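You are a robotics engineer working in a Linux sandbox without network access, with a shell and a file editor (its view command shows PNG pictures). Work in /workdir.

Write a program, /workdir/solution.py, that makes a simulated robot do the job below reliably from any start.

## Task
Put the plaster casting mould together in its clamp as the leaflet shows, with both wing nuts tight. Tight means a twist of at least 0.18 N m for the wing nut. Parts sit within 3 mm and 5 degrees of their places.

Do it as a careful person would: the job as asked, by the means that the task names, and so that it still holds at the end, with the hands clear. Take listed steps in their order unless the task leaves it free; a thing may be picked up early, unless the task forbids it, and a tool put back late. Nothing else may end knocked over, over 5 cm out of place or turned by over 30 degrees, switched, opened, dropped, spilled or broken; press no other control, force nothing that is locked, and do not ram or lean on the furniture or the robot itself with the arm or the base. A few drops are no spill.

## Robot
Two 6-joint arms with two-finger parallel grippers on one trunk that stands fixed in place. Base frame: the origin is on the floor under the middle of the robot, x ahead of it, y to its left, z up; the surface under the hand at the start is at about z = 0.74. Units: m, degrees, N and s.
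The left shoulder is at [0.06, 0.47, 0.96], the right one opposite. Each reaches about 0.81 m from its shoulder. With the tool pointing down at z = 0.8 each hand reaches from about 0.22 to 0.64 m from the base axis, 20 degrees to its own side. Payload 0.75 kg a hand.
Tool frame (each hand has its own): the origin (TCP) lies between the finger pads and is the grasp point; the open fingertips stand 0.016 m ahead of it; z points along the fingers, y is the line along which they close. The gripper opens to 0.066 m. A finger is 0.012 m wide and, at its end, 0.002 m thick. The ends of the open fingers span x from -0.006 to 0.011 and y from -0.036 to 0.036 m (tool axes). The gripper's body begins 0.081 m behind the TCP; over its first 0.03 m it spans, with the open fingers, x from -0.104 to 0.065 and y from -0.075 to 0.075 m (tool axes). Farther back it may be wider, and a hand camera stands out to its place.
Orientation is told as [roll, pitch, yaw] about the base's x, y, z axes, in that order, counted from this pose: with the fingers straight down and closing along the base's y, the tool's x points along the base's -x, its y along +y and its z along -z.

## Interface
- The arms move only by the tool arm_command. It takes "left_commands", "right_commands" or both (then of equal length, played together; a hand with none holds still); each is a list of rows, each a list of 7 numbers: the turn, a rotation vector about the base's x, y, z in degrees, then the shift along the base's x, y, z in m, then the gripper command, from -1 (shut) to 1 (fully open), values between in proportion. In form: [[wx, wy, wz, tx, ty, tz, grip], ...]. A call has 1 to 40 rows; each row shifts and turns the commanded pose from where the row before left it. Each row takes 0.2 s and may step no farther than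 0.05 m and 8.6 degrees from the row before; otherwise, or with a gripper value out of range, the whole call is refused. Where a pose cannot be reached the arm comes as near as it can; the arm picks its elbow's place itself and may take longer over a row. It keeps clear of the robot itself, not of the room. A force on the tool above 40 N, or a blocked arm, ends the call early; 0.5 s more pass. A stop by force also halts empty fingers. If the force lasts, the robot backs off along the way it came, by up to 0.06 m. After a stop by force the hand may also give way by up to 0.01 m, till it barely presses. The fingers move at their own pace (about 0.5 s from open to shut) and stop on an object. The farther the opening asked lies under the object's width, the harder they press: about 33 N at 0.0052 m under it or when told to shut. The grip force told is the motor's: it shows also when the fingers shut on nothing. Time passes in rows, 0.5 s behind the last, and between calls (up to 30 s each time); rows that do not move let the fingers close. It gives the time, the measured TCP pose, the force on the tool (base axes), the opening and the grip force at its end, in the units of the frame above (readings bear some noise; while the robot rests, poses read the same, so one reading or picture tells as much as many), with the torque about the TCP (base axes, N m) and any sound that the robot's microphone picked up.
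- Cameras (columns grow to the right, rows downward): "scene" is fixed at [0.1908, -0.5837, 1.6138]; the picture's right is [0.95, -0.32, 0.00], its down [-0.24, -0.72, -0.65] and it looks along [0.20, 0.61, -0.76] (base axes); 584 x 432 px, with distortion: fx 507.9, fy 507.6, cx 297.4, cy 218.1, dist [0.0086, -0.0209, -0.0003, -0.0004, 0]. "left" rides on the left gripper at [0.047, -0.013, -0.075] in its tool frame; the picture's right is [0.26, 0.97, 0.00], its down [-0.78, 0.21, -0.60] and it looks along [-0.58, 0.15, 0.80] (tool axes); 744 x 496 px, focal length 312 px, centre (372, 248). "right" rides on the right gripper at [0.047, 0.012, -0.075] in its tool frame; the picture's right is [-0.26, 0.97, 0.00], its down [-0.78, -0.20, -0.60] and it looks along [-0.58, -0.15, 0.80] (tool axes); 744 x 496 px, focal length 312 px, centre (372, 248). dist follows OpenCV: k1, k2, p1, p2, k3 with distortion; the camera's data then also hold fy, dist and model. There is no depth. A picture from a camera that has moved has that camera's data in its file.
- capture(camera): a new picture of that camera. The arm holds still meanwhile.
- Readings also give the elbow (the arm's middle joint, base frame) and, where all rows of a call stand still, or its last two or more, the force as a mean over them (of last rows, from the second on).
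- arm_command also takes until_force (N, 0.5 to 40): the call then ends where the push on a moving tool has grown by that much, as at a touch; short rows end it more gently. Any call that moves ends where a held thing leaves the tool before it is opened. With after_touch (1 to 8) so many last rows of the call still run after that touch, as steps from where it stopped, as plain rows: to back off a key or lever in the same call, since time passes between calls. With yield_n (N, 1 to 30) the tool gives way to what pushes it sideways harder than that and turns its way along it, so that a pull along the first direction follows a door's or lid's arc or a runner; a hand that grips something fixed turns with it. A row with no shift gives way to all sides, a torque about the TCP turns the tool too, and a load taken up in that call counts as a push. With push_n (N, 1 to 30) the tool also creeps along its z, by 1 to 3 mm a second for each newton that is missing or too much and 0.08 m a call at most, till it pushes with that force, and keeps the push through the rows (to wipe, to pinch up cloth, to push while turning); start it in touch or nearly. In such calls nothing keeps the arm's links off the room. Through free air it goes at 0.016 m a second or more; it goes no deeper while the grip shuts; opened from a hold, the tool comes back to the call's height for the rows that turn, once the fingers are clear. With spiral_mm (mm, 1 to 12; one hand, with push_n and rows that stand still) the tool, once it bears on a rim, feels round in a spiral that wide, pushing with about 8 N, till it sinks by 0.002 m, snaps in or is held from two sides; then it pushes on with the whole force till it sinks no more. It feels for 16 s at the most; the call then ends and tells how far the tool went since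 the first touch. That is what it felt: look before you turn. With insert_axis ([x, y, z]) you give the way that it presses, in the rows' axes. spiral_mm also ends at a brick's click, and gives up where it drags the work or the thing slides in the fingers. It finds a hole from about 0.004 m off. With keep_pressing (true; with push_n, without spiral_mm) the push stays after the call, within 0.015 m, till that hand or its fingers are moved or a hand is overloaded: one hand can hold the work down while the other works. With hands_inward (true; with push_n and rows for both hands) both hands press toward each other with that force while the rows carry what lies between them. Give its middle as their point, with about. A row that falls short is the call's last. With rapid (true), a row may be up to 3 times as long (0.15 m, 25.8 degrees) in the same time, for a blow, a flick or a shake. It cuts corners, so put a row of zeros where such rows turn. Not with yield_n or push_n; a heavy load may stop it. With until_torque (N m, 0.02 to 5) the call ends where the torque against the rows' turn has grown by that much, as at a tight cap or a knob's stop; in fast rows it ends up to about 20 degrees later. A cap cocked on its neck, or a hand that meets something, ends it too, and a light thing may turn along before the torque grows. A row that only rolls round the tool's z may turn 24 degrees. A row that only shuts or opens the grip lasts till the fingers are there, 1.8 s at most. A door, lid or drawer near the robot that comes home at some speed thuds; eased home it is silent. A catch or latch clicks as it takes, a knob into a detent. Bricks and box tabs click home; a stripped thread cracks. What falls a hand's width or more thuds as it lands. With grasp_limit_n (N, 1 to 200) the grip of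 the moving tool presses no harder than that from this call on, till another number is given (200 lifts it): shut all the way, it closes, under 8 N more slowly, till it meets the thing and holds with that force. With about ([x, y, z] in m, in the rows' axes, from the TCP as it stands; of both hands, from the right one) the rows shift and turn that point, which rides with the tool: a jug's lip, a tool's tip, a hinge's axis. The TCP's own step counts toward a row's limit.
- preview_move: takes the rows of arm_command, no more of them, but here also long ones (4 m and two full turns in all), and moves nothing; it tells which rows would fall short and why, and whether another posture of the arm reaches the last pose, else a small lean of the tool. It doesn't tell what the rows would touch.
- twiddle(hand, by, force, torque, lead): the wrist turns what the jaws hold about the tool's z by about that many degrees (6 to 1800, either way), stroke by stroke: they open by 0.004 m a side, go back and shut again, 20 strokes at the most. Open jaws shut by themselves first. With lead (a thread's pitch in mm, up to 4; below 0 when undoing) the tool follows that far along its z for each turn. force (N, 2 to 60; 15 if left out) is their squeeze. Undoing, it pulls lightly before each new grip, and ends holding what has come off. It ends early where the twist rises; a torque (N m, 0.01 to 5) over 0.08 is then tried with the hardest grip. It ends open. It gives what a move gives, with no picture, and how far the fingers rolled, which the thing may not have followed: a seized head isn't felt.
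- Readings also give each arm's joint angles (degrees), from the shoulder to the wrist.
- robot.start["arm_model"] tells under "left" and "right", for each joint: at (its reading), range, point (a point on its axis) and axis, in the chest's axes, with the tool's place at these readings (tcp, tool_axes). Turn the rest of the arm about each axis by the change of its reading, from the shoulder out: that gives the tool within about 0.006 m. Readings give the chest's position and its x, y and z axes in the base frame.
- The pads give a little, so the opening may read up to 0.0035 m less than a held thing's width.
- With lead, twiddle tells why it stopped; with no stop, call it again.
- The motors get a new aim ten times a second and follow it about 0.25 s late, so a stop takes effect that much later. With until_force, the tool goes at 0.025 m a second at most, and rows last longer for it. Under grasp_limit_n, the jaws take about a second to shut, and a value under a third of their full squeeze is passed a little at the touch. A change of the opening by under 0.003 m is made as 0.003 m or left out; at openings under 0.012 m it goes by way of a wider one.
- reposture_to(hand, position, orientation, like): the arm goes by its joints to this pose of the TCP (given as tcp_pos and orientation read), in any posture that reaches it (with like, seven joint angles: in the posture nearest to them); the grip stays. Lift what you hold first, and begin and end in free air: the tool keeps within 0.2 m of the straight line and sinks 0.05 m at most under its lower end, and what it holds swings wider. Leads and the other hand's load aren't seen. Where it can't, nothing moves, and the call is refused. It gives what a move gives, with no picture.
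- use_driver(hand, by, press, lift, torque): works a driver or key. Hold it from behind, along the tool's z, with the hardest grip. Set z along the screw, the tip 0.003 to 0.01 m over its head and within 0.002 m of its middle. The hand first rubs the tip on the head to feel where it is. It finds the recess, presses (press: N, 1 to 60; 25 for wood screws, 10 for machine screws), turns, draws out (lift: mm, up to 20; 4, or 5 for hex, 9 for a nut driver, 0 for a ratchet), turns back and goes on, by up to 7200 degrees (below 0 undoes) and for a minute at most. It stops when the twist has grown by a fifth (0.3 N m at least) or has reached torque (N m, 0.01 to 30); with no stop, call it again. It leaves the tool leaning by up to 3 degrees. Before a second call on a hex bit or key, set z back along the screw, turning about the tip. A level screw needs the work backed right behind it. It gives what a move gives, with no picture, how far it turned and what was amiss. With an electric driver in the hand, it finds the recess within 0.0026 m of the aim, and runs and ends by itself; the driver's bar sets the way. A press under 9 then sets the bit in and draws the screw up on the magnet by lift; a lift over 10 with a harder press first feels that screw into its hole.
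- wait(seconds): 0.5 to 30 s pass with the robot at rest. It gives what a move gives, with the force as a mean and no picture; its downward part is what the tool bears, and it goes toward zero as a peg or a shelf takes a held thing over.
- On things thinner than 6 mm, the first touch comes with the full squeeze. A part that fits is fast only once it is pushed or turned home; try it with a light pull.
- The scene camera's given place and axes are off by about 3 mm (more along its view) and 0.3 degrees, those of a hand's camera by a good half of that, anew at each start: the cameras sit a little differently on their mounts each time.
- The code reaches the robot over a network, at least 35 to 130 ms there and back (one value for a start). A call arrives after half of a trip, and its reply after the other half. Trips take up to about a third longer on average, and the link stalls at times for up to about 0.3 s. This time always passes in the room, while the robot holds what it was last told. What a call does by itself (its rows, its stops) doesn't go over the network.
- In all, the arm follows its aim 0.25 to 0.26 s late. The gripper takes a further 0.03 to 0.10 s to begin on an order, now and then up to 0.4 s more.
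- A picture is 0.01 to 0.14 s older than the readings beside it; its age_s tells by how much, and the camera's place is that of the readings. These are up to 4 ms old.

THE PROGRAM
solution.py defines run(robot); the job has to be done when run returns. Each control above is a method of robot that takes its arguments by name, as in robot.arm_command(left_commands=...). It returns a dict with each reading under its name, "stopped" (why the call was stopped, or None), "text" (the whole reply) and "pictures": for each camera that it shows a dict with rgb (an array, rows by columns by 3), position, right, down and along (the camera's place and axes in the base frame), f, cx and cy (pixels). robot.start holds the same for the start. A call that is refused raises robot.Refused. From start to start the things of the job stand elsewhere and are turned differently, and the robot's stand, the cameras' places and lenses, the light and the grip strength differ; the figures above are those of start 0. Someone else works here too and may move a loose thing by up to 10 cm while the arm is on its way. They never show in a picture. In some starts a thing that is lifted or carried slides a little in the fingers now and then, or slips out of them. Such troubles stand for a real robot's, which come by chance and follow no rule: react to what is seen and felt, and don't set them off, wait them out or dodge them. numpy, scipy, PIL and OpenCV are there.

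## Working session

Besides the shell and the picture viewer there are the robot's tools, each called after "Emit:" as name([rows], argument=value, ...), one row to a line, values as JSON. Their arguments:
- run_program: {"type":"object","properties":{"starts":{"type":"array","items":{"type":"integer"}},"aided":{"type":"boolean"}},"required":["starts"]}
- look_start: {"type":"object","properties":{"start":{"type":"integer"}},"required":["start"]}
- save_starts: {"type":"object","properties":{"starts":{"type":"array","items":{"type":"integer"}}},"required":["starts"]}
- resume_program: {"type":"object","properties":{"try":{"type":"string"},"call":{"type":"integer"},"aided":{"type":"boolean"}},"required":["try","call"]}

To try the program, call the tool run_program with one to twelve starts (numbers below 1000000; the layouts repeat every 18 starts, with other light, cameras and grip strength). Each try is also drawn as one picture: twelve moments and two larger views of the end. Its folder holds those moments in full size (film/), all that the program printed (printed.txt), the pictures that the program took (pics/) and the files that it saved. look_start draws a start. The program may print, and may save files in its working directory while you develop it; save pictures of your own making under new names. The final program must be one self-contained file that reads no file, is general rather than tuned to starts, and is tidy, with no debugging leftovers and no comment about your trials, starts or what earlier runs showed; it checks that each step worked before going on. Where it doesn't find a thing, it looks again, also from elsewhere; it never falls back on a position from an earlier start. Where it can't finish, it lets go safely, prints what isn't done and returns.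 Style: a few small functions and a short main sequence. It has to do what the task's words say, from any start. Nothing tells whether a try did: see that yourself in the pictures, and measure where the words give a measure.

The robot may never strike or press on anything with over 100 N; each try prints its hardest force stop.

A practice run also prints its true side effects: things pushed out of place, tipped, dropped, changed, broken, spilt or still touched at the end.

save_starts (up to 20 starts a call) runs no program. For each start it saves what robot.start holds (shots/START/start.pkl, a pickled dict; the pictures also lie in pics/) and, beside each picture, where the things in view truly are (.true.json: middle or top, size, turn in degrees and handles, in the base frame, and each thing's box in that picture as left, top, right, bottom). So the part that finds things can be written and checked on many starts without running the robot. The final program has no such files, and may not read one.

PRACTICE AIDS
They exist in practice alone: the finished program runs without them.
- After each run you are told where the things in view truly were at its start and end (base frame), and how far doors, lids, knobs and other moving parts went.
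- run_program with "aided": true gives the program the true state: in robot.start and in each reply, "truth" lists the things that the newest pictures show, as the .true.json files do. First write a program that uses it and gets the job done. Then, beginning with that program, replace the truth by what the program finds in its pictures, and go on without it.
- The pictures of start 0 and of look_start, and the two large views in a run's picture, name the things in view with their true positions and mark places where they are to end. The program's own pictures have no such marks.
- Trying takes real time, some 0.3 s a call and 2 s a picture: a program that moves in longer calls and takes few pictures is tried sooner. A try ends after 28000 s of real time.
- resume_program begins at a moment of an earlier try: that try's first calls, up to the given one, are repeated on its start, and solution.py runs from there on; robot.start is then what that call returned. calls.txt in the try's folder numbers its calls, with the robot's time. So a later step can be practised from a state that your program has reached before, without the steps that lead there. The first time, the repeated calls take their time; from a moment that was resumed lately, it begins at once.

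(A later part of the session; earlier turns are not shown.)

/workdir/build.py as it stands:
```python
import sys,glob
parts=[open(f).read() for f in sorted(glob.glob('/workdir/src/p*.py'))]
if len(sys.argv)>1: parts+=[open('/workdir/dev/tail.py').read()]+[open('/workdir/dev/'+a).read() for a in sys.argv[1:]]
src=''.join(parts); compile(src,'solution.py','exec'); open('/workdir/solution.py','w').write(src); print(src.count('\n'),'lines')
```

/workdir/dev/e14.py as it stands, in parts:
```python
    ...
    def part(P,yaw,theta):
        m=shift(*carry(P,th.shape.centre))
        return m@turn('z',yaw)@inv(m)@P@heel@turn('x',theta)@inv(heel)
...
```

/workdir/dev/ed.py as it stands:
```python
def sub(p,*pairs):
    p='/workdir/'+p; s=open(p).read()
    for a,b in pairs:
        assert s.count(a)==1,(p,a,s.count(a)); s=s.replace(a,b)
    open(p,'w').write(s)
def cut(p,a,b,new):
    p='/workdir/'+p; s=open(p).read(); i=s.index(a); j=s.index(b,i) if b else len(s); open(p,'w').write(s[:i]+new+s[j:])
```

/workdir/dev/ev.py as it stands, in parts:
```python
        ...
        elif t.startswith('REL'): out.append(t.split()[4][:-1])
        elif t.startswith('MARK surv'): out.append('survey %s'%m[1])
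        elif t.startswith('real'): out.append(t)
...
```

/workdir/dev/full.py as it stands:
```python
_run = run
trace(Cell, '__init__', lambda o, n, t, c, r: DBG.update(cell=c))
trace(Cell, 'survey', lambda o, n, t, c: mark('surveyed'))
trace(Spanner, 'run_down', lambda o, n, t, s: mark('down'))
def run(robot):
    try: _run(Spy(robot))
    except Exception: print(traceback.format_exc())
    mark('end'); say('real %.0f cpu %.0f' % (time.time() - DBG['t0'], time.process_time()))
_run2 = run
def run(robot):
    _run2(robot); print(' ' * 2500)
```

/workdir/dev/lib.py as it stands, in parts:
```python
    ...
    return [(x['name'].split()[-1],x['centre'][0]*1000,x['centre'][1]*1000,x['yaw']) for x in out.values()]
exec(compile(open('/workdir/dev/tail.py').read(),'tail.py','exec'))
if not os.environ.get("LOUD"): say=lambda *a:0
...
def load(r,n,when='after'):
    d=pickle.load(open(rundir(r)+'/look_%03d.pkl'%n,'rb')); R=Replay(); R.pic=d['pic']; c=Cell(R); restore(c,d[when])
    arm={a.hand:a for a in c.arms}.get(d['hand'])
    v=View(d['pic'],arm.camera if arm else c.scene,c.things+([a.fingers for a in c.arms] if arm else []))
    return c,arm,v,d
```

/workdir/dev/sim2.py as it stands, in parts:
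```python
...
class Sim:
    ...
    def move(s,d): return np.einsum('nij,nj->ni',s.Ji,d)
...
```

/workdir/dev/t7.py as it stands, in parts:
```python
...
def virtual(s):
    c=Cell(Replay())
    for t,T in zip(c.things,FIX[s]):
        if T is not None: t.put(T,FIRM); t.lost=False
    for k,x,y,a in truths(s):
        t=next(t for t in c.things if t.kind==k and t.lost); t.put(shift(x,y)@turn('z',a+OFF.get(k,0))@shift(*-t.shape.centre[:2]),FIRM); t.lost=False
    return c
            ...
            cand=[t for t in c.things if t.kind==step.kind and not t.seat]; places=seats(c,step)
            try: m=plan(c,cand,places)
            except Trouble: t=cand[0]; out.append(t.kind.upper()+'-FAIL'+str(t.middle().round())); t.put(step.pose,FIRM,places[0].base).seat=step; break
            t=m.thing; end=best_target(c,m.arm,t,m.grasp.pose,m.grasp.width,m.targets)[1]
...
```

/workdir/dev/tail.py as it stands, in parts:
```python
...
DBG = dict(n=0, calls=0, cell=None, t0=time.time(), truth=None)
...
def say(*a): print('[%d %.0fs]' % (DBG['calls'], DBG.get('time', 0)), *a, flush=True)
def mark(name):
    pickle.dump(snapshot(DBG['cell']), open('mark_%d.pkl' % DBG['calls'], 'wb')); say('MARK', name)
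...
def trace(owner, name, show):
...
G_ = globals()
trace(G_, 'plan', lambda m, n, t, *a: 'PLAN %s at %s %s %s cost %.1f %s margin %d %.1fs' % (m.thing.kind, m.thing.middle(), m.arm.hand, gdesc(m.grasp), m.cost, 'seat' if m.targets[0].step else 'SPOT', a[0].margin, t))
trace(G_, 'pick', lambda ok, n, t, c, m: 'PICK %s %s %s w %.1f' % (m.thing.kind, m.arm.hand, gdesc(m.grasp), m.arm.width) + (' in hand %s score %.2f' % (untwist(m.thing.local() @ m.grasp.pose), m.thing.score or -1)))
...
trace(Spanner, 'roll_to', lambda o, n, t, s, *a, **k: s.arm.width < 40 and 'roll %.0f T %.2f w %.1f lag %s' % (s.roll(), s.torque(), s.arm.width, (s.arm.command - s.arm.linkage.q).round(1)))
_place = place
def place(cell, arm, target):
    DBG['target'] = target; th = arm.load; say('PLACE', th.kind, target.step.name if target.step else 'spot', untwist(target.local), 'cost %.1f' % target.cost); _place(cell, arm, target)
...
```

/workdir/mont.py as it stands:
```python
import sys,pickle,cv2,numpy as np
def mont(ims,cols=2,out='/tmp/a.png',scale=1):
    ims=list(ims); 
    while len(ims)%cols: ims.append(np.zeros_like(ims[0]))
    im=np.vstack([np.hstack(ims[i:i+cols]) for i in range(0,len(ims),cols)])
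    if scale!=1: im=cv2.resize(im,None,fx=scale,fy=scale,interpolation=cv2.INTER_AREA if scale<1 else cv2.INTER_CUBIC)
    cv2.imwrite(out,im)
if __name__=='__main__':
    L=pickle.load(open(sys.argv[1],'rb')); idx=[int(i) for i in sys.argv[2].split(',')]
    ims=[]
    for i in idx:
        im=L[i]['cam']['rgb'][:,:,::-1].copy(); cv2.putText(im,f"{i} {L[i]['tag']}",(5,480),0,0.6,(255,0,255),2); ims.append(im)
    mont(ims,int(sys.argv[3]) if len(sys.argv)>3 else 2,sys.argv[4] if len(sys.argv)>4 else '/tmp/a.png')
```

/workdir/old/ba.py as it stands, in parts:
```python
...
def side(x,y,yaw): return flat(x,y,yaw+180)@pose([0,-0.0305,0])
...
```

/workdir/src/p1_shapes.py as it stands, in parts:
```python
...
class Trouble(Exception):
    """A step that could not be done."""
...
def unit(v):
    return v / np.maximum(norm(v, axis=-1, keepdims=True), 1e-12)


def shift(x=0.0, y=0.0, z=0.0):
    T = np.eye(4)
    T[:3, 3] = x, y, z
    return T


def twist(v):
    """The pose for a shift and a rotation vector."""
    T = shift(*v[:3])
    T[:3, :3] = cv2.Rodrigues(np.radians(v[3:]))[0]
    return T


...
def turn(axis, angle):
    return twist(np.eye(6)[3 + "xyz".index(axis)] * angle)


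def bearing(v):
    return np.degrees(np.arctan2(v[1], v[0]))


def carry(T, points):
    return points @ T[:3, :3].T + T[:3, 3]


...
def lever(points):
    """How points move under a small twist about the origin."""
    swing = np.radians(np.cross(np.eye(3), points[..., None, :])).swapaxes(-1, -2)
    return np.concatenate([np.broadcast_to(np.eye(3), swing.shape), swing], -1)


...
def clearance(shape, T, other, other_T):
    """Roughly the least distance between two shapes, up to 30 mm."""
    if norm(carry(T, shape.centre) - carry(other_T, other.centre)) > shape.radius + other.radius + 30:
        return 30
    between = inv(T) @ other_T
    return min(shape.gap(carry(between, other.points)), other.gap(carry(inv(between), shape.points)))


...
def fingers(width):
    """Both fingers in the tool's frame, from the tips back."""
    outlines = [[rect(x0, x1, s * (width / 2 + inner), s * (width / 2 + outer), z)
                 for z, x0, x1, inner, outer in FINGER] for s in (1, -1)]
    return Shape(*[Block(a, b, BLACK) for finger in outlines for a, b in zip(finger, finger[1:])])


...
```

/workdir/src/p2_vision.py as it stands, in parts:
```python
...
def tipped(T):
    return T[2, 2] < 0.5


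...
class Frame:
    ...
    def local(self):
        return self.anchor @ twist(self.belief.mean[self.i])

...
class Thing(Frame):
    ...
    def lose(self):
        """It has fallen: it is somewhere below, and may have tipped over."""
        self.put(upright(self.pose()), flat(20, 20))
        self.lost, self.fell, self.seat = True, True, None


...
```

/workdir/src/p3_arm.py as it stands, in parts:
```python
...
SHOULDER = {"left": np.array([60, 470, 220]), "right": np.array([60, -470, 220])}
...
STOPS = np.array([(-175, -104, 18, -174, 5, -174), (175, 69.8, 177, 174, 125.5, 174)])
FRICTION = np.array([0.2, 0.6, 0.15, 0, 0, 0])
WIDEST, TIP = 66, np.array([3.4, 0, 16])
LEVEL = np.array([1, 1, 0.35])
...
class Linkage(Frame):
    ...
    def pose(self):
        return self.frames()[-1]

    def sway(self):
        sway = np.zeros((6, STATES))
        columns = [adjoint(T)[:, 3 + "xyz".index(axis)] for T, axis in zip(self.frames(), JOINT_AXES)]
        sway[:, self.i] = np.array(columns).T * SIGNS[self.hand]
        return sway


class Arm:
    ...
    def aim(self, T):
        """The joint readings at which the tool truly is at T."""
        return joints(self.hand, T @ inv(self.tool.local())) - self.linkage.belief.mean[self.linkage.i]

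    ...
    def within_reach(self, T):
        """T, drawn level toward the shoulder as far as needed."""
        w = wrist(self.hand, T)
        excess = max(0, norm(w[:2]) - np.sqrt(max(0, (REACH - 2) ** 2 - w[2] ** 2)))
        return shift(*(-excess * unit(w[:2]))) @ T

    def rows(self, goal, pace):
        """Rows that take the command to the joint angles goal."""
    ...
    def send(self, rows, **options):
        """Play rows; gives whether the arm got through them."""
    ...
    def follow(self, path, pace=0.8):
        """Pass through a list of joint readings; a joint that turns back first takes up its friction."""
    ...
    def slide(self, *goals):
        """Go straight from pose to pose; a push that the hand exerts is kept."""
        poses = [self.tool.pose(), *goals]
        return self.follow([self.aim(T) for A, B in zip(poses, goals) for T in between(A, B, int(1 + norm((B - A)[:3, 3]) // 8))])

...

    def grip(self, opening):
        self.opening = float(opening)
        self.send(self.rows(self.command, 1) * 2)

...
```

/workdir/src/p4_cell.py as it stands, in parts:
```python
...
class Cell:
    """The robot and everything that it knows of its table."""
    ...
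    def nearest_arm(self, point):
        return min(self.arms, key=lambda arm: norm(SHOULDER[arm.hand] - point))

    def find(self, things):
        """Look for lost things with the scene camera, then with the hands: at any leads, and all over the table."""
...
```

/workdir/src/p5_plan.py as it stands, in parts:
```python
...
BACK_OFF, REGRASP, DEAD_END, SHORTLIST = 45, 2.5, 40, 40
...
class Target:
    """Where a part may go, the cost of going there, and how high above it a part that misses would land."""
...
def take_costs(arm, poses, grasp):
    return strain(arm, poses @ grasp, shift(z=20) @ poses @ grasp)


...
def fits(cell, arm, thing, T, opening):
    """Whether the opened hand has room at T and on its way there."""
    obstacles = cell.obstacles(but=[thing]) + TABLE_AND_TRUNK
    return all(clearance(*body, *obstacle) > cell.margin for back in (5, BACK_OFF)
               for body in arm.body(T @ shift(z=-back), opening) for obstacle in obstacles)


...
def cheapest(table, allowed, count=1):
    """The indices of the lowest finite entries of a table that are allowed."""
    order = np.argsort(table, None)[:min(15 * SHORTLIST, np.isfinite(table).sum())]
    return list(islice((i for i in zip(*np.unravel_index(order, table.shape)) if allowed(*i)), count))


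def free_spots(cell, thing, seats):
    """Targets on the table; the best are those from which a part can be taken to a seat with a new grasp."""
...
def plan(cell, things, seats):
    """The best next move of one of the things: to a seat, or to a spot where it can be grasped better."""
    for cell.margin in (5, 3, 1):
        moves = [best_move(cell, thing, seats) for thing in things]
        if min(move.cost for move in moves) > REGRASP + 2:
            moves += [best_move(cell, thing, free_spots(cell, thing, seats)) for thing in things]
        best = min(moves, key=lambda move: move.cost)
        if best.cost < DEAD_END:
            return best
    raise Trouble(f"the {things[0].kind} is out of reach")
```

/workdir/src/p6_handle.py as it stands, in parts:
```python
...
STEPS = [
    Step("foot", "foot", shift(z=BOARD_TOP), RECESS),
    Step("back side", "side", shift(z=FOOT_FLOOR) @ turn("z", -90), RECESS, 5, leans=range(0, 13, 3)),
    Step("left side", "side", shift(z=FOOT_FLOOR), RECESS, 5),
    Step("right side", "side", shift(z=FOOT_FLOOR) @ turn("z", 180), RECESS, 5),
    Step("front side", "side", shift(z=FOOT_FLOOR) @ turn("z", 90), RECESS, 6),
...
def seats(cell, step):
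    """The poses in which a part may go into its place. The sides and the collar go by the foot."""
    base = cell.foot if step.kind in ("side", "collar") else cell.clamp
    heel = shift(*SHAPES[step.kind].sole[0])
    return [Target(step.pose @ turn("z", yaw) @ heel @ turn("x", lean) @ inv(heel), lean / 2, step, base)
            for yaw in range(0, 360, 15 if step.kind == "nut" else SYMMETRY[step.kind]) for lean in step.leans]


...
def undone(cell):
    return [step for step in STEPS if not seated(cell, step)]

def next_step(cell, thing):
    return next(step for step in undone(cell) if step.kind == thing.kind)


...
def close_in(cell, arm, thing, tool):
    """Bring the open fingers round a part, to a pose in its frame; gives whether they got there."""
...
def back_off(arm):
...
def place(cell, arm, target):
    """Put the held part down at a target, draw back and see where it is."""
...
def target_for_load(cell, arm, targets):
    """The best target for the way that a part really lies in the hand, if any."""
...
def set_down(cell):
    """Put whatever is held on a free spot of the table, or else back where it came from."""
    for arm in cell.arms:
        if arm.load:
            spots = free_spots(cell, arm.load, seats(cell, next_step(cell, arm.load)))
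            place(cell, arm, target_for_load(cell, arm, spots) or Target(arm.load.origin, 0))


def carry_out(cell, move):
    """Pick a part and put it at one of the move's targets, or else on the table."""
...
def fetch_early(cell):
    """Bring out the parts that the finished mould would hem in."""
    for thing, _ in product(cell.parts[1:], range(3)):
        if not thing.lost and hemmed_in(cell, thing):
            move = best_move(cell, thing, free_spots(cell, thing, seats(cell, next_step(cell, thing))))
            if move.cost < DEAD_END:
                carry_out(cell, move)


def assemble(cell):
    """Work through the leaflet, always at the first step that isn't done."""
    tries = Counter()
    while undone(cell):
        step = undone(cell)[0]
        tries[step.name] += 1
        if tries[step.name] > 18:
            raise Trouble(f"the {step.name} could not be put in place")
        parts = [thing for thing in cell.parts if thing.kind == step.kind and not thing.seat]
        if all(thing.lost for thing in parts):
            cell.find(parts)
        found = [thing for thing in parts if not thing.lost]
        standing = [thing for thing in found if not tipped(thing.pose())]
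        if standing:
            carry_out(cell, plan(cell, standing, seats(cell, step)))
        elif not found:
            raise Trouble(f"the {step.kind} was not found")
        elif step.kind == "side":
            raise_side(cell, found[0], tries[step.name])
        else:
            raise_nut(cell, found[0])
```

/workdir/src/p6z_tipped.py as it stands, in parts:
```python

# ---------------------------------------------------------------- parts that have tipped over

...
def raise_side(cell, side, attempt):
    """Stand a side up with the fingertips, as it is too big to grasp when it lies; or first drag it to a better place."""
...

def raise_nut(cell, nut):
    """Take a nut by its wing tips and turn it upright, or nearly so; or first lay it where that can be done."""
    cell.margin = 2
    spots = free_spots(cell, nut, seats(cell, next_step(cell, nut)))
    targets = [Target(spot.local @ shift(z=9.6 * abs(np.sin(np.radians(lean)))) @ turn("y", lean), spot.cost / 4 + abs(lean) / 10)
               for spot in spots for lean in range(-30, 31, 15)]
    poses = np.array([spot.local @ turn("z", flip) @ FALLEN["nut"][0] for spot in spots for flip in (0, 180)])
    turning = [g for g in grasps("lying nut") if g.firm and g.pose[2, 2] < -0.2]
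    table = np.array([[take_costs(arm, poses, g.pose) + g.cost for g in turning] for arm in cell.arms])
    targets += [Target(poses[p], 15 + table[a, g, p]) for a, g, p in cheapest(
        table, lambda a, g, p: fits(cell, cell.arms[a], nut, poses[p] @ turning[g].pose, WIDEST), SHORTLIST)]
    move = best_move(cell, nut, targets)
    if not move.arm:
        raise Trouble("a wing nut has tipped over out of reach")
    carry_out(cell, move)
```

```bash
cd /workdir/dev; cat > /tmp/x.py <<'E'
from ed import *
sub('src/p3_arm.py',
('''FRICTION = np.array([0.2, 0.6, 0.15, 0, 0, 0])
''','''FRICTION, STIFFNESS = np.array([0.2, 0.6, 0.15, 0, 0, 0]), np.array([26, 85, 67, 11, 27, 3])
'''),
('''    def grip(self, opening):
''','''    def press(self, T, force):
        """Go to a pose at which the fingertips touch something, and on till the soft joints give this force."""
        slope = lever(carry(T, TIP)) @ self.linkage.sway()[:, self.linkage.i]
        self.follow([self.aim(T) + force @ slope / STIFFNESS], 0.1)

    def grip(self, opening):
'''))
cut('src/p6z_tipped.py','# ---------------------------------------------------------------- parts that have tipped over','def raise_nut','''# ---------------------------------------------------------------- parts that have fallen awkwardly

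PRESS, HOVER, HANDY = 11, 4, 5
Stroke = namedtuple("Stroke", "cost arm path opening", defaults=(np.inf, None, None, None))


def stroke(cell, thing, T, options):
    """Of several strokes at a part that lies at T, the cheapest that an arm has the reach and the room for."""
    def allowed(a, k):
        arm, (_, _, path, opening) = cell.arms[a], options[k]
        return (all(clearance(fingers(opening), path[0] @ shift(z=-back), thing.shape, T) > 1 for back in (0, 22))
                and all(fits(cell, arm, thing, tool, opening) for tool in path))

    paths = np.array([option.path for option in options])
    table = np.array([take_costs(arm, paths, np.eye(4)).mean(1) + [option.cost for option in options] for arm in cell.arms])
    for a, k in cheapest(table, allowed):
        return options[k]._replace(cost=table[a, k], arm=cell.arms[a])
    return Stroke()


def raising(cell, side, T):
    """How to set one open fingertip on a lying side, close to its sole, with the other one lower and beyond it."""
    on_back = T[2, 1] < 0
    edge = shift(y=44.8 if on_back else 15.6)
    standing = T @ edge @ turn("x", 90 if on_back else -85) @ inv(edge)
    if any(clearance(side.shape, standing, *obstacle) < 10 for obstacle in cell.obstacles(but=[side])):
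        return Stroke()
    x, y, z = carry(T, np.array([0, 22.8 if on_back else 44.8, 5]))
    options = []
    for slope, lean, flip in product((19, 26), range(-40, 41, 10), (1, -1)):
        opening = min(WIDEST, round((19 if on_back else 23) / np.sin(np.radians(slope))))
        tool = (shift(x, y, z + HOVER + 4 * abs(np.sin(np.radians(lean)))) @ turn("z", bearing(T[:3, 2])) @ turn("y", -slope)
                @ turn("x", lean) @ turn("z", 90 * flip) @ DOWN @ shift(y=flip * (opening / 2 + 1)) @ shift(*-TIP))
        options.append(Stroke((slope - 19) / 2 + (lean / 20) ** 2, None, [tool, tool @ shift(z=-30)], opening))
    return stroke(cell, side, T, options)


def roll_up(cell, side, best):
    """Stand up a side, which is too big to grasp when it lies: a fingertip presses on it and, as it shuts, rolls it over its edge."""
    arm, tool = best.arm, inv(side.pose()) @ best.path[0]
    arm.opening = best.opening
    if close_in(cell, arm, side, tool):
        hovering, T = arm.command, side.pose() @ tool
        ahead = -unit(side.pose()[:3, 2] * [1, 1, 0])
        arm.press(shift(z=-HOVER) @ T, ahead * max(0, 20 * abs(T[2, 1]) - 6) - [0, 0, PRESS])
        arm.grip(0)
        arm.send(arm.rows(hovering, 0.15))
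    arm.follow([arm.aim(arm.within_reach(arm.tool.pose() @ shift(z=-back))) for back in (15, 30, 50, 70)], 0.2)


def pushes(cell, thing):
    """Ways of fingertips that push a part along the table into free room, each with the pose in which it leaves the part."""
    T, obstacles = thing.pose(), cell.obstacles(but=[thing])
    middle = thing.middle()
    under = shift(*middle[:2]) @ turn("z", bearing(T[:3, 2 if tipped(T) else 0]))
    points = carry(inv(under) @ T, thing.shape.points)
    half, room = points.max(0), min(12, *(clearance(thing.shape, T, *obstacle) - 1 for obstacle in obstacles))
    for face, share, skew in product(range(4), (-0.7, -0.35, 0, 0.35, 0.7), (-20, 0, 20)):
        contact = turn("z", 90 * face) @ shift(half[face % 2] + 4, share * half[1 - face % 2], points[:, 2].min() + 8)
        point, push = contact[:3, 3], -(contact @ turn("z", skew))[:3, 0]
        step = twist(10 * np.r_[push, 0, 0, np.degrees(np.cross(point, push)[2]) / (0.5 * half[:2] @ half[:2])])
        way, at = [carry(under @ contact, np.array([18, 0, 0])), carry(under, point)], under
        for k in range(1, 13):
            at = at @ step
            way.append(carry(at, point))
            end = at @ inv(under) @ T
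            if at[0, 3] < min(310, middle[0]) or any(clearance(thing.shape, end, *body) < room for body in obstacles):
                break
            if k % 2:
                yield np.array(way), end


def shoving(cell, thing, now):
    """The push after which a part is clearly easier to raise or to take than now, if any."""
    def hardship(T):
        astray = 30 + norm(spots - carry(T, thing.shape.centre)[:2], axis=1).min(initial=300) / 10
        return min(astray, raising(cell, thing, T).cost) if thing.kind == "side" and tipped(T) else astray

    spots = np.array([spot.local[:2, 3] for spot in spots_for(cell, thing)]).reshape(-1, 2)
    now, heading = min(now, hardship(thing.pose())), bearing(thing.middle() - SHOULDER[cell.nearest_arm(thing.middle()).hand])
    attitudes = [(turn("z", heading) @ turn("y", -tilt) @ turn("z", roll) @ DOWN @ shift(*-TIP), (tilt / 30) ** 2)
                 for tilt in range(0, 56, 11) for roll in (0, -90, 90)]
    ranked = sorted(((hardship(end) + len(way) / 8, way) for way, end in pushes(cell, thing)), key=lambda option: option[0])
    strokes = (stroke(cell, thing, thing.pose(), [Stroke(cost, None, [shift(*p) @ T for p in way], 0) for T, cost in attitudes])
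               for cost, way in ranked if cost < now - 1)
    return next((s for s in strokes if s.arm), Stroke())


def shove(cell, thing, best):
    arm, path = best.arm, inv(thing.pose()) @ best.path
    arm.opening = 0
    if close_in(cell, arm, thing, path[0]):
        path = thing.pose() @ path
        arm.follow([arm.aim(T) for T in path], 0.15)
        thing.put(shift(*(path[-1] - path[1])[:2, 3] * 0.8) @ thing.pose(), FIRM)
        arm.slide(path[-2])
    back_off(arm)


def rescue(cell, thing):
    """Make a part that can't be taken to its place as it lies easier to take; gives whether there was a way."""
    cell.margin = 3
    if thing.kind == "nut" and tipped(thing.pose()) and raise_nut(cell, thing):
        return True
    rolling = raising(cell, thing, thing.pose()) if thing.kind == "side" and tipped(thing.pose()) else Stroke()
    pushing = shoving(cell, thing, rolling.cost) if rolling.cost > HANDY else Stroke()
    if not (pushing.arm or rolling.arm):
        return False
    try:
        shove(cell, thing, pushing) if pushing.arm else roll_up(cell, thing, rolling)
    except Trouble as trouble:
        print(f"Trying again, since {trouble}.")
    thing.lose()
    cell.find([thing])
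    return True


''')
sub('src/p6z_tipped.py',
('''    """Take a nut by its wing tips and turn it upright, or nearly so; or first lay it where that can be done."""
    cell.margin = 2
    spots = free_spots(cell, nut, seats(cell, next_step(cell, nut)))
''','''    """Take a nut by its wing tips and turn it upright, or lay it where that can be done; gives whether there was a way."""
    spots = spots_for(cell, nut)
'''),
('''    if not move.arm:
        raise Trouble("a wing nut has tipped over out of reach")
    carry_out(cell, move)
''','''    if move.arm:
        carry_out(cell, move)
    return bool(move.arm)
'''))
sub('src/p5_plan.py',
('''        best = min(moves, key=lambda move: move.cost)
        if best.cost < DEAD_END:
            return best
    raise Trouble(f"the {things[0].kind} is out of reach")
''','''        best = min(moves, key=lambda move: move.cost)
        if best.cost < DEAD_END:
            return best
    return None
'''),
('''or to a spot where it can be grasped better."""''','''or to a spot where it can be grasped better; if any."""'''))
sub('src/p6_handle.py',
('''def next_step(cell, thing):
    return next(step for step in undone(cell) if step.kind == thing.kind)
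''','''def spots_for(cell, thing):
    """Free spots on the table, rated for the next step that needs such a part."""
    return free_spots(cell, thing, seats(cell, next(step for step in undone(cell) if step.kind == thing.kind)))
'''),
('''            spots = free_spots(cell, arm.load, seats(cell, next_step(cell, arm.load)))
            place(cell, arm, target_for_load(cell, arm, spots) or Target(arm.load.origin, 0))
''','''            place(cell, arm, target_for_load(cell, arm, spots_for(cell, arm.load)) or Target(arm.load.origin, 0))
'''),
("free_spots(cell, thing, seats(cell, next_step(cell, thing))))","spots_for(cell, thing))"),
('''        if standing:
            carry_out(cell, plan(cell, standing, seats(cell, step)))
        elif not found:
            raise Trouble(f"the {step.kind} was not found")
        elif step.kind == "side":
            raise_side(cell, found[0], tries[step.name])
        else:
            raise_nut(cell, found[0])
''','''        move = standing and plan(cell, standing, seats(cell, step))
        if move:
            carry_out(cell, move)
        elif not any(rescue(cell, thing) for thing in sorted(found, key=standing.__contains__)):
            raise Trouble(f"the {step.kind} " + ("is out of reach" if found else "was not found"))
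'''))
sub('dev/tail.py',("trace(G_, 'plan', lambda m, n, t, *a: 'PLAN","trace(G_, 'plan', lambda m, n, t, *a: 'NO PLAN' if not m else 'PLAN"),
("_place = place\n","""def truth_near(th):
    m=th.middle(); L=[x for x in DBG['truth'] or [] if th.kind in x['name']]
    if not L: return None
    x=min(L,key=lambda x:norm(np.array(x['centre'][:2])*1000-m[:2]))
    return (np.array(x['centre'])*1000-[0,0,740]).round().tolist(), x['yaw'], x['tilt']
def lie(c,th):
    P=th.pose(); m=th.middle(); S=SHOULDER[c.nearest_arm(m).hand]
    return '%s%s at %s %s r %.0f dir %.0f'%(th.kind,' LOST'*th.lost,m.round(),'up' if not tipped(P) else 'back' if P[2,1]<0 else 'ridge',norm((m-S)[:2]),(bearing(-P[:3,2] if tipped(P) else P[:3,1])-bearing(m-S))%360)
_rescue=rescue
def rescue(c,th):
    say('RESCUE',lie(c,th)); ok=_rescue(c,th); say('RESCUED',ok,'' if th.anchor is None else lie(c,th)); mark('rescued'); return ok
trace(G_,'roll_up',lambda o,n,t,c,th,b:'ROLL %s cost %.1f opening %d tool z %s'%(b.arm.hand,b.cost,b.opening,(b.path[0][:3,2]*100).round()))
trace(G_,'shove',lambda o,n,t,c,th,b:'SHOVE %s cost %.1f %s -> %s tilt %.0f'%(b.arm.hand,b.cost,carry(b.path[0],TIP).round(),carry(b.path[-1],TIP).round(),np.degrees(np.arccos(min(1,-b.path[0][2,2])))))
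trace(G_,'shoving',lambda o,n,t,c,th,now:'shoving now %.1f %.0fs'%(now,t))
_place = place
"""))
sub('dev/t7.py',("""            try: m=plan(c,cand,places)
            except Trouble: t=""","""            m=plan(c,cand,places)
            if not m: t="""))
E
PYTHONPATH=.:$PYTHONPATH python /tmp/x.py; grep -n next_step ../src/*.py
cat > t21.py <<'E'
# offline: random lying sides; how many can be raised at once, or after predicted shoves
from t7 import *
import lib
rs=np.random.default_rng(int(sys.argv[1]))
for n in range(int(sys.argv[2])):
    s=rs.integers(18); c=virtual(s); c.margin=3
    for t in c.things:
        if t.kind=='foot': t.put(STEPS[0].pose,FIRM,c.clamp).seat=STEPS[0]
    sides=[t for t in c.things if t.kind=='side']; th=sides[rs.integers(4)]; P0=th.middle(); obs=c.obstacles(but=[th])
    for k in range(200):
        p=P0[:2]+(c.clamp.pose()[:2,3]-P0[:2])*rs.uniform(0,.7)+rs.normal(0,25,2); rest=FALLEN['side'][int(rs.random()<.3)]
        T=shift(*p)@turn('z',rs.uniform(0,360))@shift(*-carry(rest,th.shape.centre)[:2])@rest
        if all(clearance(th.shape,T,*o)>0 for o in obs): break
    th.put(T,FIRM); out=[]; t0=time.time()
    for k in range(4):
        r=raising(c,th,th.pose()); out.append(lie(c,th)[5:]+' cost %.1f'%r.cost)
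        if r.cost<=HANDY: break
        b=shoving(c,th,r.cost)
        if not b.arm: out.append('OK anyway' if r.arm else 'STUCK'); break
        way=np.array([carry(X,TIP) for X in b.path]); end=next(e for w,e in pushes(c,th) if len(w)==len(way) and np.allclose(w,way)); th.put(end,FIRM); out.append('push %d t%.0f'%(len(way),np.degrees(np.arccos(min(1,-b.path[0][2,2])))))
    print(s,' | '.join(out),'%.0fs'%(time.time()-t0),flush=True)
E
(timeout 500 python t21.py 0 25 > /tmp/a.txt 2>&1 & timeout 500 python t21.py 1 25 > /tmp/b.txt 2>&1; wait); cat /tmp/a.txt /tmp/b.txt
```

```text
15 at [675.  75.  15.] back r 731 dir 226 cost inf | STUCK 2s
5 at [634. -60.  15.] back r 706 dir 77 cost inf | STUCK 1s
13 at [355. -75.  18.] ridge r 493 dir 141 cost 8.0 | push 5 t0 | at [ 365. -103.   18.] ridge r 478 dir 101 cost 0.2 6s
14 at [522. -56.  15.] back r 621 dir 232 cost inf | push 3 t11 | at [532. -59.  15.] back r 626 dir 238 cost 0.1 4s
1 at [433. -27.  15.] back r 579 dir 200 cost 0.4 0s
14 at [ 463. -118.   18.] ridge r 535 dir 327 cost inf | push 5 t0 | at [ 435. -125.   18.] ridge r 509 dir 280 cost 0.1 3s
13 at [ 496. -170.   15.] back r 529 dir 51 cost inf | push 5 t11 | at [ 488. -199.   15.] back r 507 dir 84 cost 0.1 4s
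9 at [ 603. -146.   15.] back r 633 dir 325 cost inf | STUCK 1s
15 at [ 510. -236.   15.] back r 507 dir 257 cost 0.2 0s
5 at [631. -99.  18.] ridge r 681 dir 35 cost inf | STUCK 1s
17 at [406. -38.  18.] ridge r 554 dir 338 cost inf | push 7 t11 | at [376. -76.  18.] ridge r 505 dir 33 cost 0.2 3s
8 at [ 579. -437.   15.] back r 520 dir 328 cost 3.0 0s
3 at [ 675. -145.   15.] back r 695 dir 146 cost inf | STUCK 2s
14 at [535. -49.  15.] back r 635 dir 87 cost inf | push 3 t33 | at [526. -52.  15.] back r 626 dir 101 cost 0.2 2s
11 at [617.  24.  18.] ridge r 714 dir 156 cost inf | STUCK 2s
10 at [633.  30.  15.] back r 722 dir 91 cost inf | STUCK 2s
8 at [ 431. -337.   15.] back r 394 dir 18 cost inf | push 3 t0 | at [ 437. -345.   15.] back r 397 dir 20 cost 0.2 3s
11 at [ 439. -178.   15.] back r 478 dir 176 cost inf | push 5 t0 | at [ 464. -164.   15.] back r 507 dir 222 cost 0.4 2s
9 at [ 321. -139.   15.] back r 421 dir 76 cost 0.1 0s
0 at [633. 104.  15.] back r 680 dir 222 cost inf | push 5 t22 | at [663. 103.  15.] back r 706 dir 187 cost 0.3 2s
5 at [ 554. -286.   15.] back r 528 dir 74 cost 0.3 0s
0 at [ 460. -171.   18.] ridge r 500 dir 107 cost inf | push 5 t0 | at [ 482. -190.   18.] ridge r 506 dir 156 cost 0.6 3s
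17 at [384.   3.  15.] back r 569 dir 333 cost 0.3 0s
8 at [ 491. -316.   18.] ridge r 457 dir 172 cost 1.9 0s
7 at [ 556. -156.   15.] back r 587 dir 48 cost inf | push 9 t11 | at [ 621. -156.   15.] back r 643 dir 121 cost 0.4 2s
8 at [ 657. -238.   18.] ridge r 641 dir 339 cost inf | push 9 t22 | at [ 680. -181.   18.] ridge r 684 dir 237 cost 0.8 3s
1 at [435. -21.  15.] back r 585 dir 131 cost 0.2 0s
0 at [ 469. -276.   15.] back r 453 dir 200 cost 0.8 0s
5 at [ 479. -322.   15.] back r 445 dir 191 cost 1.0 0s
17 at [ 425. -182.   15.] back r 465 dir 286 cost inf | push 5 t0 | at [ 399. -167.   15.] back r 455 dir 299 cost 0.1 3s
0 at [336. -32.  15.] back r 518 dir 276 cost inf | push 3 t0 | at [326. -31.  15.] back r 514 dir 266 cost 0.1 2s
10 at [313.  -4.  18.] ridge r 530 dir 256 cost inf | push 3 t0 | at [321. -11.  18.] ridge r 528 dir 247 cost 0.2 2s
13 at [356. -73.  18.] ridge r 495 dir 311 cost inf | push 5 t0 | at [328. -83.  18.] ridge r 471 dir 295 cost 0.1 3s
3 at [ 669. -223.   15.] back r 657 dir 52 cost inf | push 7 t33 | at [ 716. -229.   15.] back r 699 dir 124 cost 1.2 2s
3 at [ 669. -165.   15.] back r 681 dir 166 cost inf | push 5 t33 | at [ 699. -164.   15.] back r 708 dir 197 cost 0.4 3s
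17 at [ 401. -207.   15.] back r 430 dir 316 cost 0.1 0s
1 at [340. -72.  15.] back r 486 dir 43 cost 0.3 0s
9 at [ 471. -292.   18.] ridge r 448 dir 176 cost inf | push 7 t0 | at [ 521. -294.   18.] ridge r 494 dir 176 cost 6.4 | push 3 t0 | at [ 529. -288.   18.] ridge r 503 dir 161 cost 0.7 7s
7 at [ 528. -150.   18.] ridge r 567 dir 38 cost inf | push 13 t11 | at [ 423. -118.   18.] ridge r 506 dir 29 cost 0.5 2s
14 at [ 483. -187.   15.] back r 509 dir 39 cost inf | push 5 t0 | at [ 457. -173.   15.] back r 496 dir 66 cost 0.1 5s
17 at [ 534. -198.   18.] ridge r 546 dir 276 cost 0.4 0s
0 at [353. -80.  15.] back r 488 dir 91 cost 0.1 0s
1 at [ 558. -336.   18.] ridge r 516 dir 214 cost 0.4 0s
2 at [ 558. -203.   15.] back r 565 dir 200 cost 0.6 0s
2 at [ 443. -311.   18.] ridge r 415 dir 54 cost 0.1 0s
14 at [673. 110.  15.] back r 711 dir 182 cost 0.4 0s
9 at [ 410. -323.   15.] back r 379 dir 120 cost 0.4 0s
17 at [ 566. -136.   18.] ridge r 606 dir 156 cost inf | push 3 t11 | at [ 564. -127.   18.] ridge r 610 dir 160 cost 0.3 3s
8 at [ 663. -169.   15.] back r 674 dir 231 cost 0.4 0s
4 at [383. 214.  18.] ridge r 412 dir 123 cost inf | push 3 t0 | at [379. 205.  18.] ridge r 414 dir 123 cost 0.4 3s
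```

```bash
cd /workdir/dev; cat > /tmp/x.py <<'E'
from t7 import *
import lib
def case(s,x,y,ridge,d):
    c=virtual(s); c.margin=3
    for t in c.things:
        if t.kind=='foot': t.put(STEPS[0].pose,FIRM,c.clamp).seat=STEPS[0]
    th=min([t for t in c.things if t.kind=='side'],key=lambda t:norm(t.middle()[:2]-[x,y])); rest=FALLEN['side'][ridge]; m=np.array([x,y,15]); S=SHOULDER[c.nearest_arm(m).hand]
    yaw=d+bearing(m-S)-bearing(-rest[:3,2]); T=shift(x,y)@turn('z',yaw)@shift(*-carry(rest,th.shape.centre)[:2])@rest; th.put(T,FIRM)
    print(s,lie(c,th),'near',[(t.kind,round(clearance(th.shape,T,t.shape,t.pose()))) for t in c.things if t is not th and t.anchor is not None and clearance(th.shape,T,t.shape,t.pose())<30], 'leaflet',c.things[1].pose()[:2,3].round())
    P=list(pushes(c,th)); h=[raising(c,th,e).cost for w,e in P]; print('  pushes',len(P),'raisable',np.isfinite(h).sum())
    im=np.full((700,1400,3),255,np.uint8)
    for t in c.things:
        if t.anchor is not None:
            for p in carry(t.pose(),t.shape.points): cv2.circle(im,(int(700-p[1]),int(900-p[0])),1,(0,0,255) if t is th else (0,0,0),-1)
    for (w,e),k in zip(P,h):
        if np.isfinite(k): cv2.polylines(im,[np.c_[700-w[:,1],900-w[:,0]].astype(np.int32)],False,(0,160,0))
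    return im[int(900-x)-150:int(900-x)+250,int(700-y)-200:int(700-y)+200]
L=[case(*a) for a in [(15,675,75,0,226),(5,634,-60,0,77),(9,603,-146,0,325),(5,631,-99,1,35),(3,675,-145,0,146),(11,617,24,1,156),(10,633,30,0,91),(11,439,-178,0,176)]]
cv2.imwrite('/tmp/a.png',np.vstack([np.hstack(L[:4]),np.hstack(L[4:])]))
E
PYTHONPATH=.:$PYTHONPATH python /tmp/x.py
```

```text
15 side at [675.  75.  15.] back r 731 dir 226 near [('clamp', 9), ('leaflet', 14)] leaflet [738. 112.]
  pushes 37 raisable 0
5 side at [634. -60.  15.] back r 705 dir 77 near [('clamp', 9), ('leaflet', 8)] leaflet [705.  25.]
  pushes 26 raisable 0
9 side at [ 603. -146.   15.] back r 632 dir 325 near [('clamp', 3), ('leaflet', 3), ('foot', 28)] leaflet [ 644. -130.]
  pushes 5 raisable 0
5 side at [631. -99.  18.] ridge r 681 dir 35 near [('clamp', 15), ('leaflet', 25)] leaflet [705.  25.]
  pushes 90 raisable 0
3 side at [ 675. -145.   15.] back r 696 dir 146 near [('clamp', 9)] leaflet [795. -98.]
  pushes 116 raisable 18
11 side at [617.  24.  18.] ridge r 714 dir 156 near [('clamp', 4), ('foot', 9)] leaflet [724.  44.]
  pushes 132 raisable 6
10 side at [633.  30.  15.] back r 722 dir 91 near [('clamp', 7), ('nut', 13)] leaflet [732.  26.]
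  pushes 89 raisable 9
11 side at [ 439. -178.   15.] back r 478 dir 176 near [('clamp', 6), ('nut', 6)] leaflet [724.  44.]
  pushes 61 raisable 32Traceback (most recent call last):
  File "/tmp/x.py", line 19, in <module>
    cv2.imwrite('/tmp/a.png',np.vstack([np.hstack(L[:4]),np.hstack(L[4:])]))
                                                         ~~~~~~~~~^^^^^^^
    return _nx.concatenate(arrs, 1, dtype=dtype, casting=casting)
           ~~~~~~~~~~~~~~~^^^^^^^^^^^^^^^^^^^^^^^^^^^^^^^^^^^^^^^
ValueError: all the input array dimensions except for the concatenation axis must match exactly, but along dimension 0, the array at index 0 has size 400 and the array at index 3 has size 389
```

View /tmp/a.png

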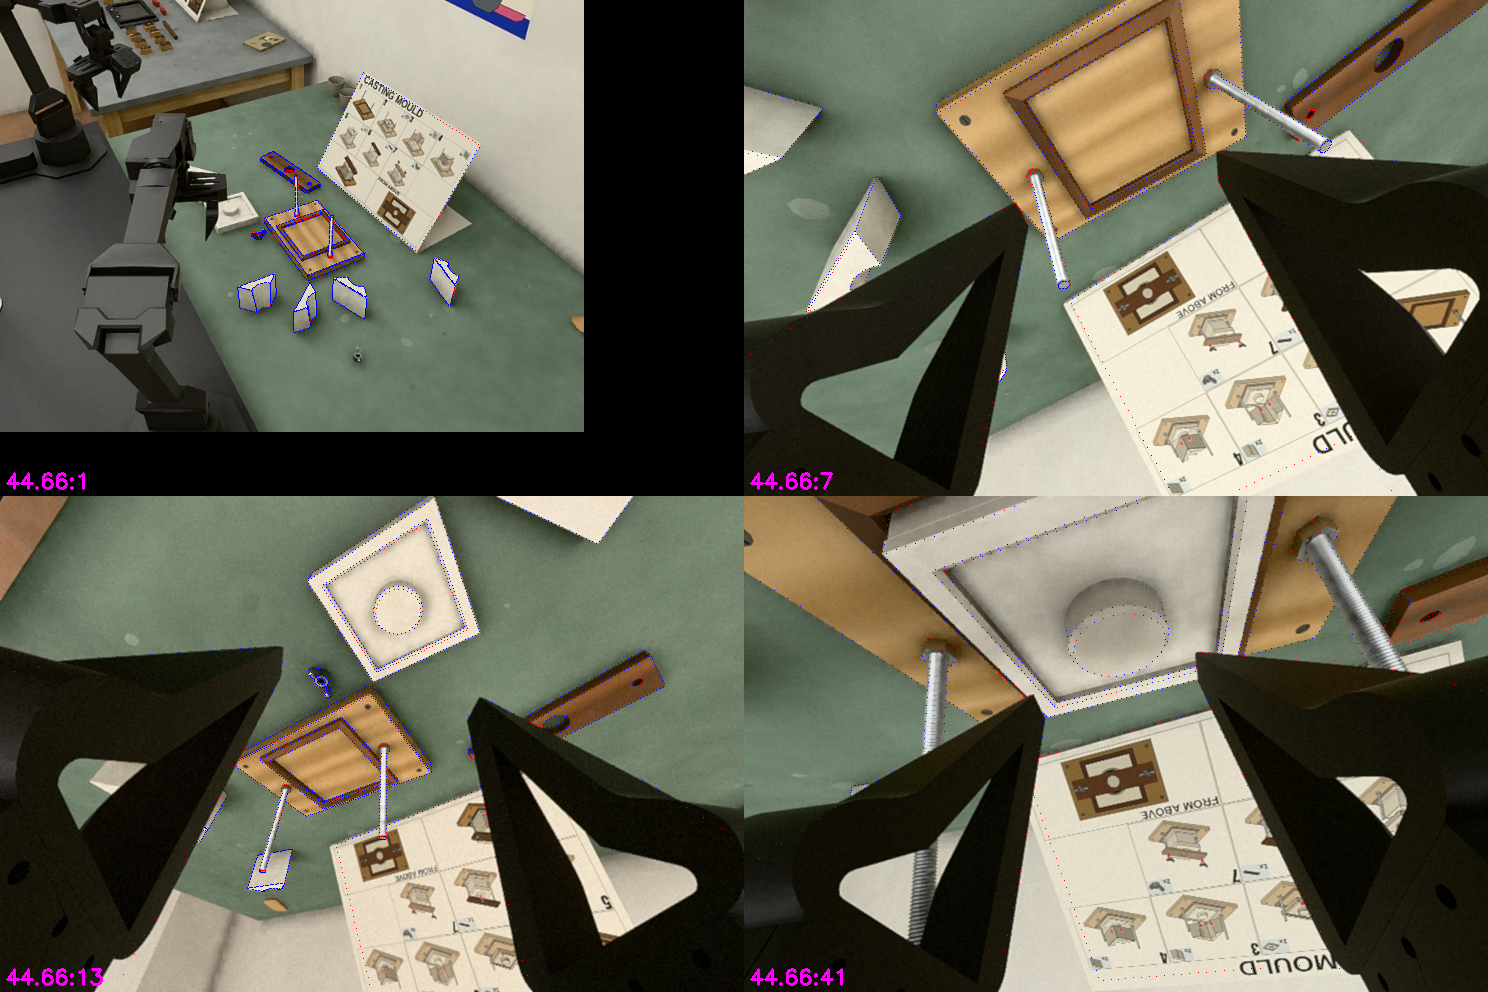

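```bash
cd /workdir/dev; cat > drop.py <<'E'
# dev harness: lets go of a carried part at a random moment
DROP=dict(rs=None,armed=None,left=dict(side=3),p=0.7,upto='collar')
_travel=Cell.travel
def travel_drop(self,arm,goal,margin=22):
    if DROP['rs'] is None: DROP['rs']=np.random.default_rng(int(abs(self.clamp.pose()[0,3] if self.clamp.anchor is not None else self.arms[0].linkage.q[0])*1000))
    k=arm.load and arm.load.kind
    if k and DROP['left'].get(k,0)>0 and DROP['rs'].random()<DROP['p']: DROP['left'][k]-=1; DROP['armed']=DROP['rs'].uniform(*DROP.get('span',(0,.7))); DROP['goal']=goal; DROP['from']=arm.tool.pose()
    try: return _travel(self,arm,goal,margin)
    finally: DROP['armed']=None
Cell.travel=travel_drop
_send=Arm.send
def send_drop(self,rows,**o):
    if DROP['armed'] is not None and self.load and rows:
        p=self.tool.pose()[:3,3]+1000*np.cumsum(np.array(rows)[:,3:6],0); g=DROP['goal'][:3,3]; whole=norm((DROP['from'][:3,3]-g)[:2])
        hit=np.flatnonzero(norm((p-g)[:,:2],axis=1)<=(1-DROP['armed'])*whole+4)
        if len(hit):
            k=hit[0]; DROP['armed']=None; say('DROP',self.load.kind,'tool at',p[k].round()); w=min(1,(self.width+14)/33-1)
            rows=rows[:k]+[r[:6]+[w] for r in rows[k:k+2]]+[[0]*6+[w]]*1+[[0]*6+[-1]]*2
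            self.command=self.linkage.q+20
    return _send(self,rows,**o)
Arm.send=send_drop
_undone=undone
def assemble_part(cell):
    global undone
    last=[s.name for s in STEPS].index(DROP['upto']) if DROP['upto'] else 99
    _co=carry_out
    def co(c,m):
        if m.targets[0].step in STEPS[last:]: raise Trouble('HARNESS DONE')
        _co(c,m)
    G_['carry_out']=co
    _assemble(cell); raise Trouble('HARNESS DONE')
_assemble=assemble; assemble=assemble_part
E
python - <<'E'
from ed import *
sub('dev/drop.py',("if m.targets[0].step in STEPS[last:]:","if any(m.targets[0].step is s for s in STEPS[last:]):"))
sub('dev/ev.py',("        elif t.startswith('MARK surv')","        elif t.split()[0] in ('DROP','RESCUE','RESCUED','ROLL','SHOVE','NO'): out.append('\\n     %s#%s %s'%(m[1],last,t))\n        elif t.startswith('MARK surv')"))
E
cd ..; python build.py full.py drop.py
```

```text
1885 lines
```

Emit:
run_program(starts=[72,75,76,81], aided=true)

```text
start 72: the program ran to its end; ended at 583 s after 194 calls; force stops 0; side effects: none; picture: runs/052_start72/film.png
truly, at the start (base frame, m): mould foot middle [0.335, 0.266, 0.754], turned 130.0 degrees; mould side middle [0.44, -0.287, 0.775], turned 176.0 degrees; mould side middle [0.316, -0.048, 0.775], turned -31.0 degrees; mould side middle [0.613, 0.074, 0.775], turned 25.0 degrees; mould side middle [0.619, -0.157, 0.775], turned -78.0 degrees; pouring collar middle [0.369, 0.451, 0.751], turned 80.0 degrees; clamp bar middle [0.518, 0.3, 0.746], turned 78.0 degrees; wing nut middle [0.555, -0.334, 0.75], turned -33.0 degrees; wing nut middle [0.357, -0.148, 0.75], turned 101.0 degrees
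truly, at the end (base frame, m): mould foot middle [0.486, 0.001, 0.772], turned 0.0 degrees; mould side middle [0.573, -0.158, 0.751], turned 50.0 degrees; mould side middle [0.284, -0.103, 0.755], turned -32.0 degrees; mould side middle [0.486, -0.029, 0.807], turned 0.0 degrees; mould side middle [0.635, -0.201, 0.76], turned 5.0 degrees; pouring collar middle [0.369, 0.451, 0.751], turned 80.0 degrees; clamp bar middle [0.518, 0.3, 0.746], turned 78.0 degrees; wing nut middle [0.555, -0.334, 0.75], turned -33.0 degrees; wing nut middle [0.357, -0.148, 0.75], turned 101.0 degrees; leaflet middle [0.806, -0.007, 0.873], turned -97.0 degrees

start 75: the program ran to its end; ended at 303 s after 125 calls; force stops 0; side effects: none; picture: runs/052_start75/film.png
truly, at the start (base frame, m): mould foot middle [0.502, 0.153, 0.754], turned -168.0 degrees; mould side middle [0.383, -0.015, 0.775], turned -22.0 degrees; mould side middle [0.393, -0.311, 0.775], turned 148.0 degrees; mould side middle [0.682, -0.22, 0.775], turned 38.0 degrees; mould side middle [0.5, -0.306, 0.775], turned -57.0 degrees; pouring collar middle [0.547, 0.311, 0.751], turned -115.0 degrees; clamp bar middle [0.67, 0.225, 0.746], turned 88.0 degrees; wing nut middle [0.709, -0.348, 0.75], turned 34.0 degrees; wing nut middle [0.609, -0.487, 0.75], turned -32.0 degrees
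truly, at the end (base frame, m): mould foot middle [0.535, -0.049, 0.772], turned 180.0 degrees; mould side middle [0.383, -0.015, 0.775], turned -22.0 degrees; mould side middle [0.539, -0.361, 0.755], turned -113.0 degrees; mould side middle [0.677, -0.234, 0.775], turned 53.0 degrees; mould side middle [0.45, -0.344, 0.755], turned -43.0 degrees; pouring collar middle [0.547, 0.311, 0.751], turned -115.0 degrees; clamp bar middle [0.67, 0.225, 0.746], turned 88.0 degrees; wing nut middle [0.709, -0.348, 0.75], turned 34.0 degrees; wing nut middle [0.609, -0.487, 0.75], turned -32.0 degrees

start 76: the program ran to its end; ended at 378 s after 176 calls; force stops 0; side effects: none; picture: runs/052_start76/film.png
truly, at the start (base frame, m): mould foot middle [0.351, 0.371, 0.754], turned -149.0 degrees; mould side middle [0.571, -0.103, 0.775], turned 55.0 degrees; mould side middle [0.397, 0.222, 0.775], turned -6.0 degrees; mould side middle [0.486, 0.025, 0.775], turned 168.0 degrees; mould side middle [0.385, -0.091, 0.775], turned 62.0 degrees; pouring collar middle [0.39, 0.63, 0.751], turned -61.0 degrees; clamp bar middle [0.683, 0.358, 0.746], turned 83.0 degrees; wing nut middle [0.692, 0.111, 0.75], turned 162.0 degrees; wing nut middle [0.405, 0.107, 0.75], turned 135.0 degrees
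truly, at the end (base frame, m): mould foot middle [0.534, 0.251, 0.772], turned 180.0 degrees; mould side middle [0.353, 0.204, 0.751], turned -59.0 degrees; mould side middle [0.534, 0.28, 0.807], turned 180.0 degrees; mould side middle [0.564, 0.251, 0.807], turned 90.0 degrees; mould side middle [0.456, -0.112, 0.755], turned 63.0 degrees; pouring collar middle [0.39, 0.63, 0.751], turned -61.0 degrees; clamp bar middle [0.683, 0.358, 0.746], turned 83.0 degrees; wing nut middle [0.376, 0.0, 0.75], turned -179.0 degrees; wing nut middle [0.37, 0.119, 0.747], turned -176.0 degrees

start 81: the program ran to its end; ended at 613 s after 174 calls; force stops 0; side effects: none; picture: runs/052_start81/film.png
truly, at the start (base frame, m): mould foot middle [0.341, 0.043, 0.754], turned 2.0 degrees; mould side middle [0.352, -0.139, 0.775], turned 28.0 degrees; mould side middle [0.419, -0.396, 0.775], turned 16.0 degrees; mould side middle [0.395, -0.333, 0.775], turned 0.0 degrees; mould side middle [0.583, -0.178, 0.775], turned 83.0 degrees; pouring collar middle [0.368, 0.212, 0.751], turned -16.0 degrees; clamp bar middle [0.627, 0.239, 0.746], turned 48.0 degrees; wing nut middle [0.592, -0.347, 0.75], turned -160.0 degrees; wing nut middle [0.589, -0.409, 0.75], turned -126.0 degrees
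truly, at the end (base frame, m): mould foot middle [0.486, -0.1, 0.772], turned 0.0 degrees; mould side middle [0.335, -0.144, 0.775], turned -1.0 degrees; mould side middle [0.44, -0.441, 0.755], turned 22.0 degrees; mould side middle [0.386, -0.463, 0.766], turned -65.0 degrees; mould side middle [0.609, -0.159, 0.755], turned 91.0 degrees; pouring collar middle [0.368, 0.212, 0.751], turned -16.0 degrees; clamp bar middle [0.627, 0.239, 0.746], turned 48.0 degrees; wing nut middle [0.592, -0.347, 0.75], turned -160.0 degrees; wing nut middle [0.589, -0.409, 0.75], turned -126.0 degrees
```

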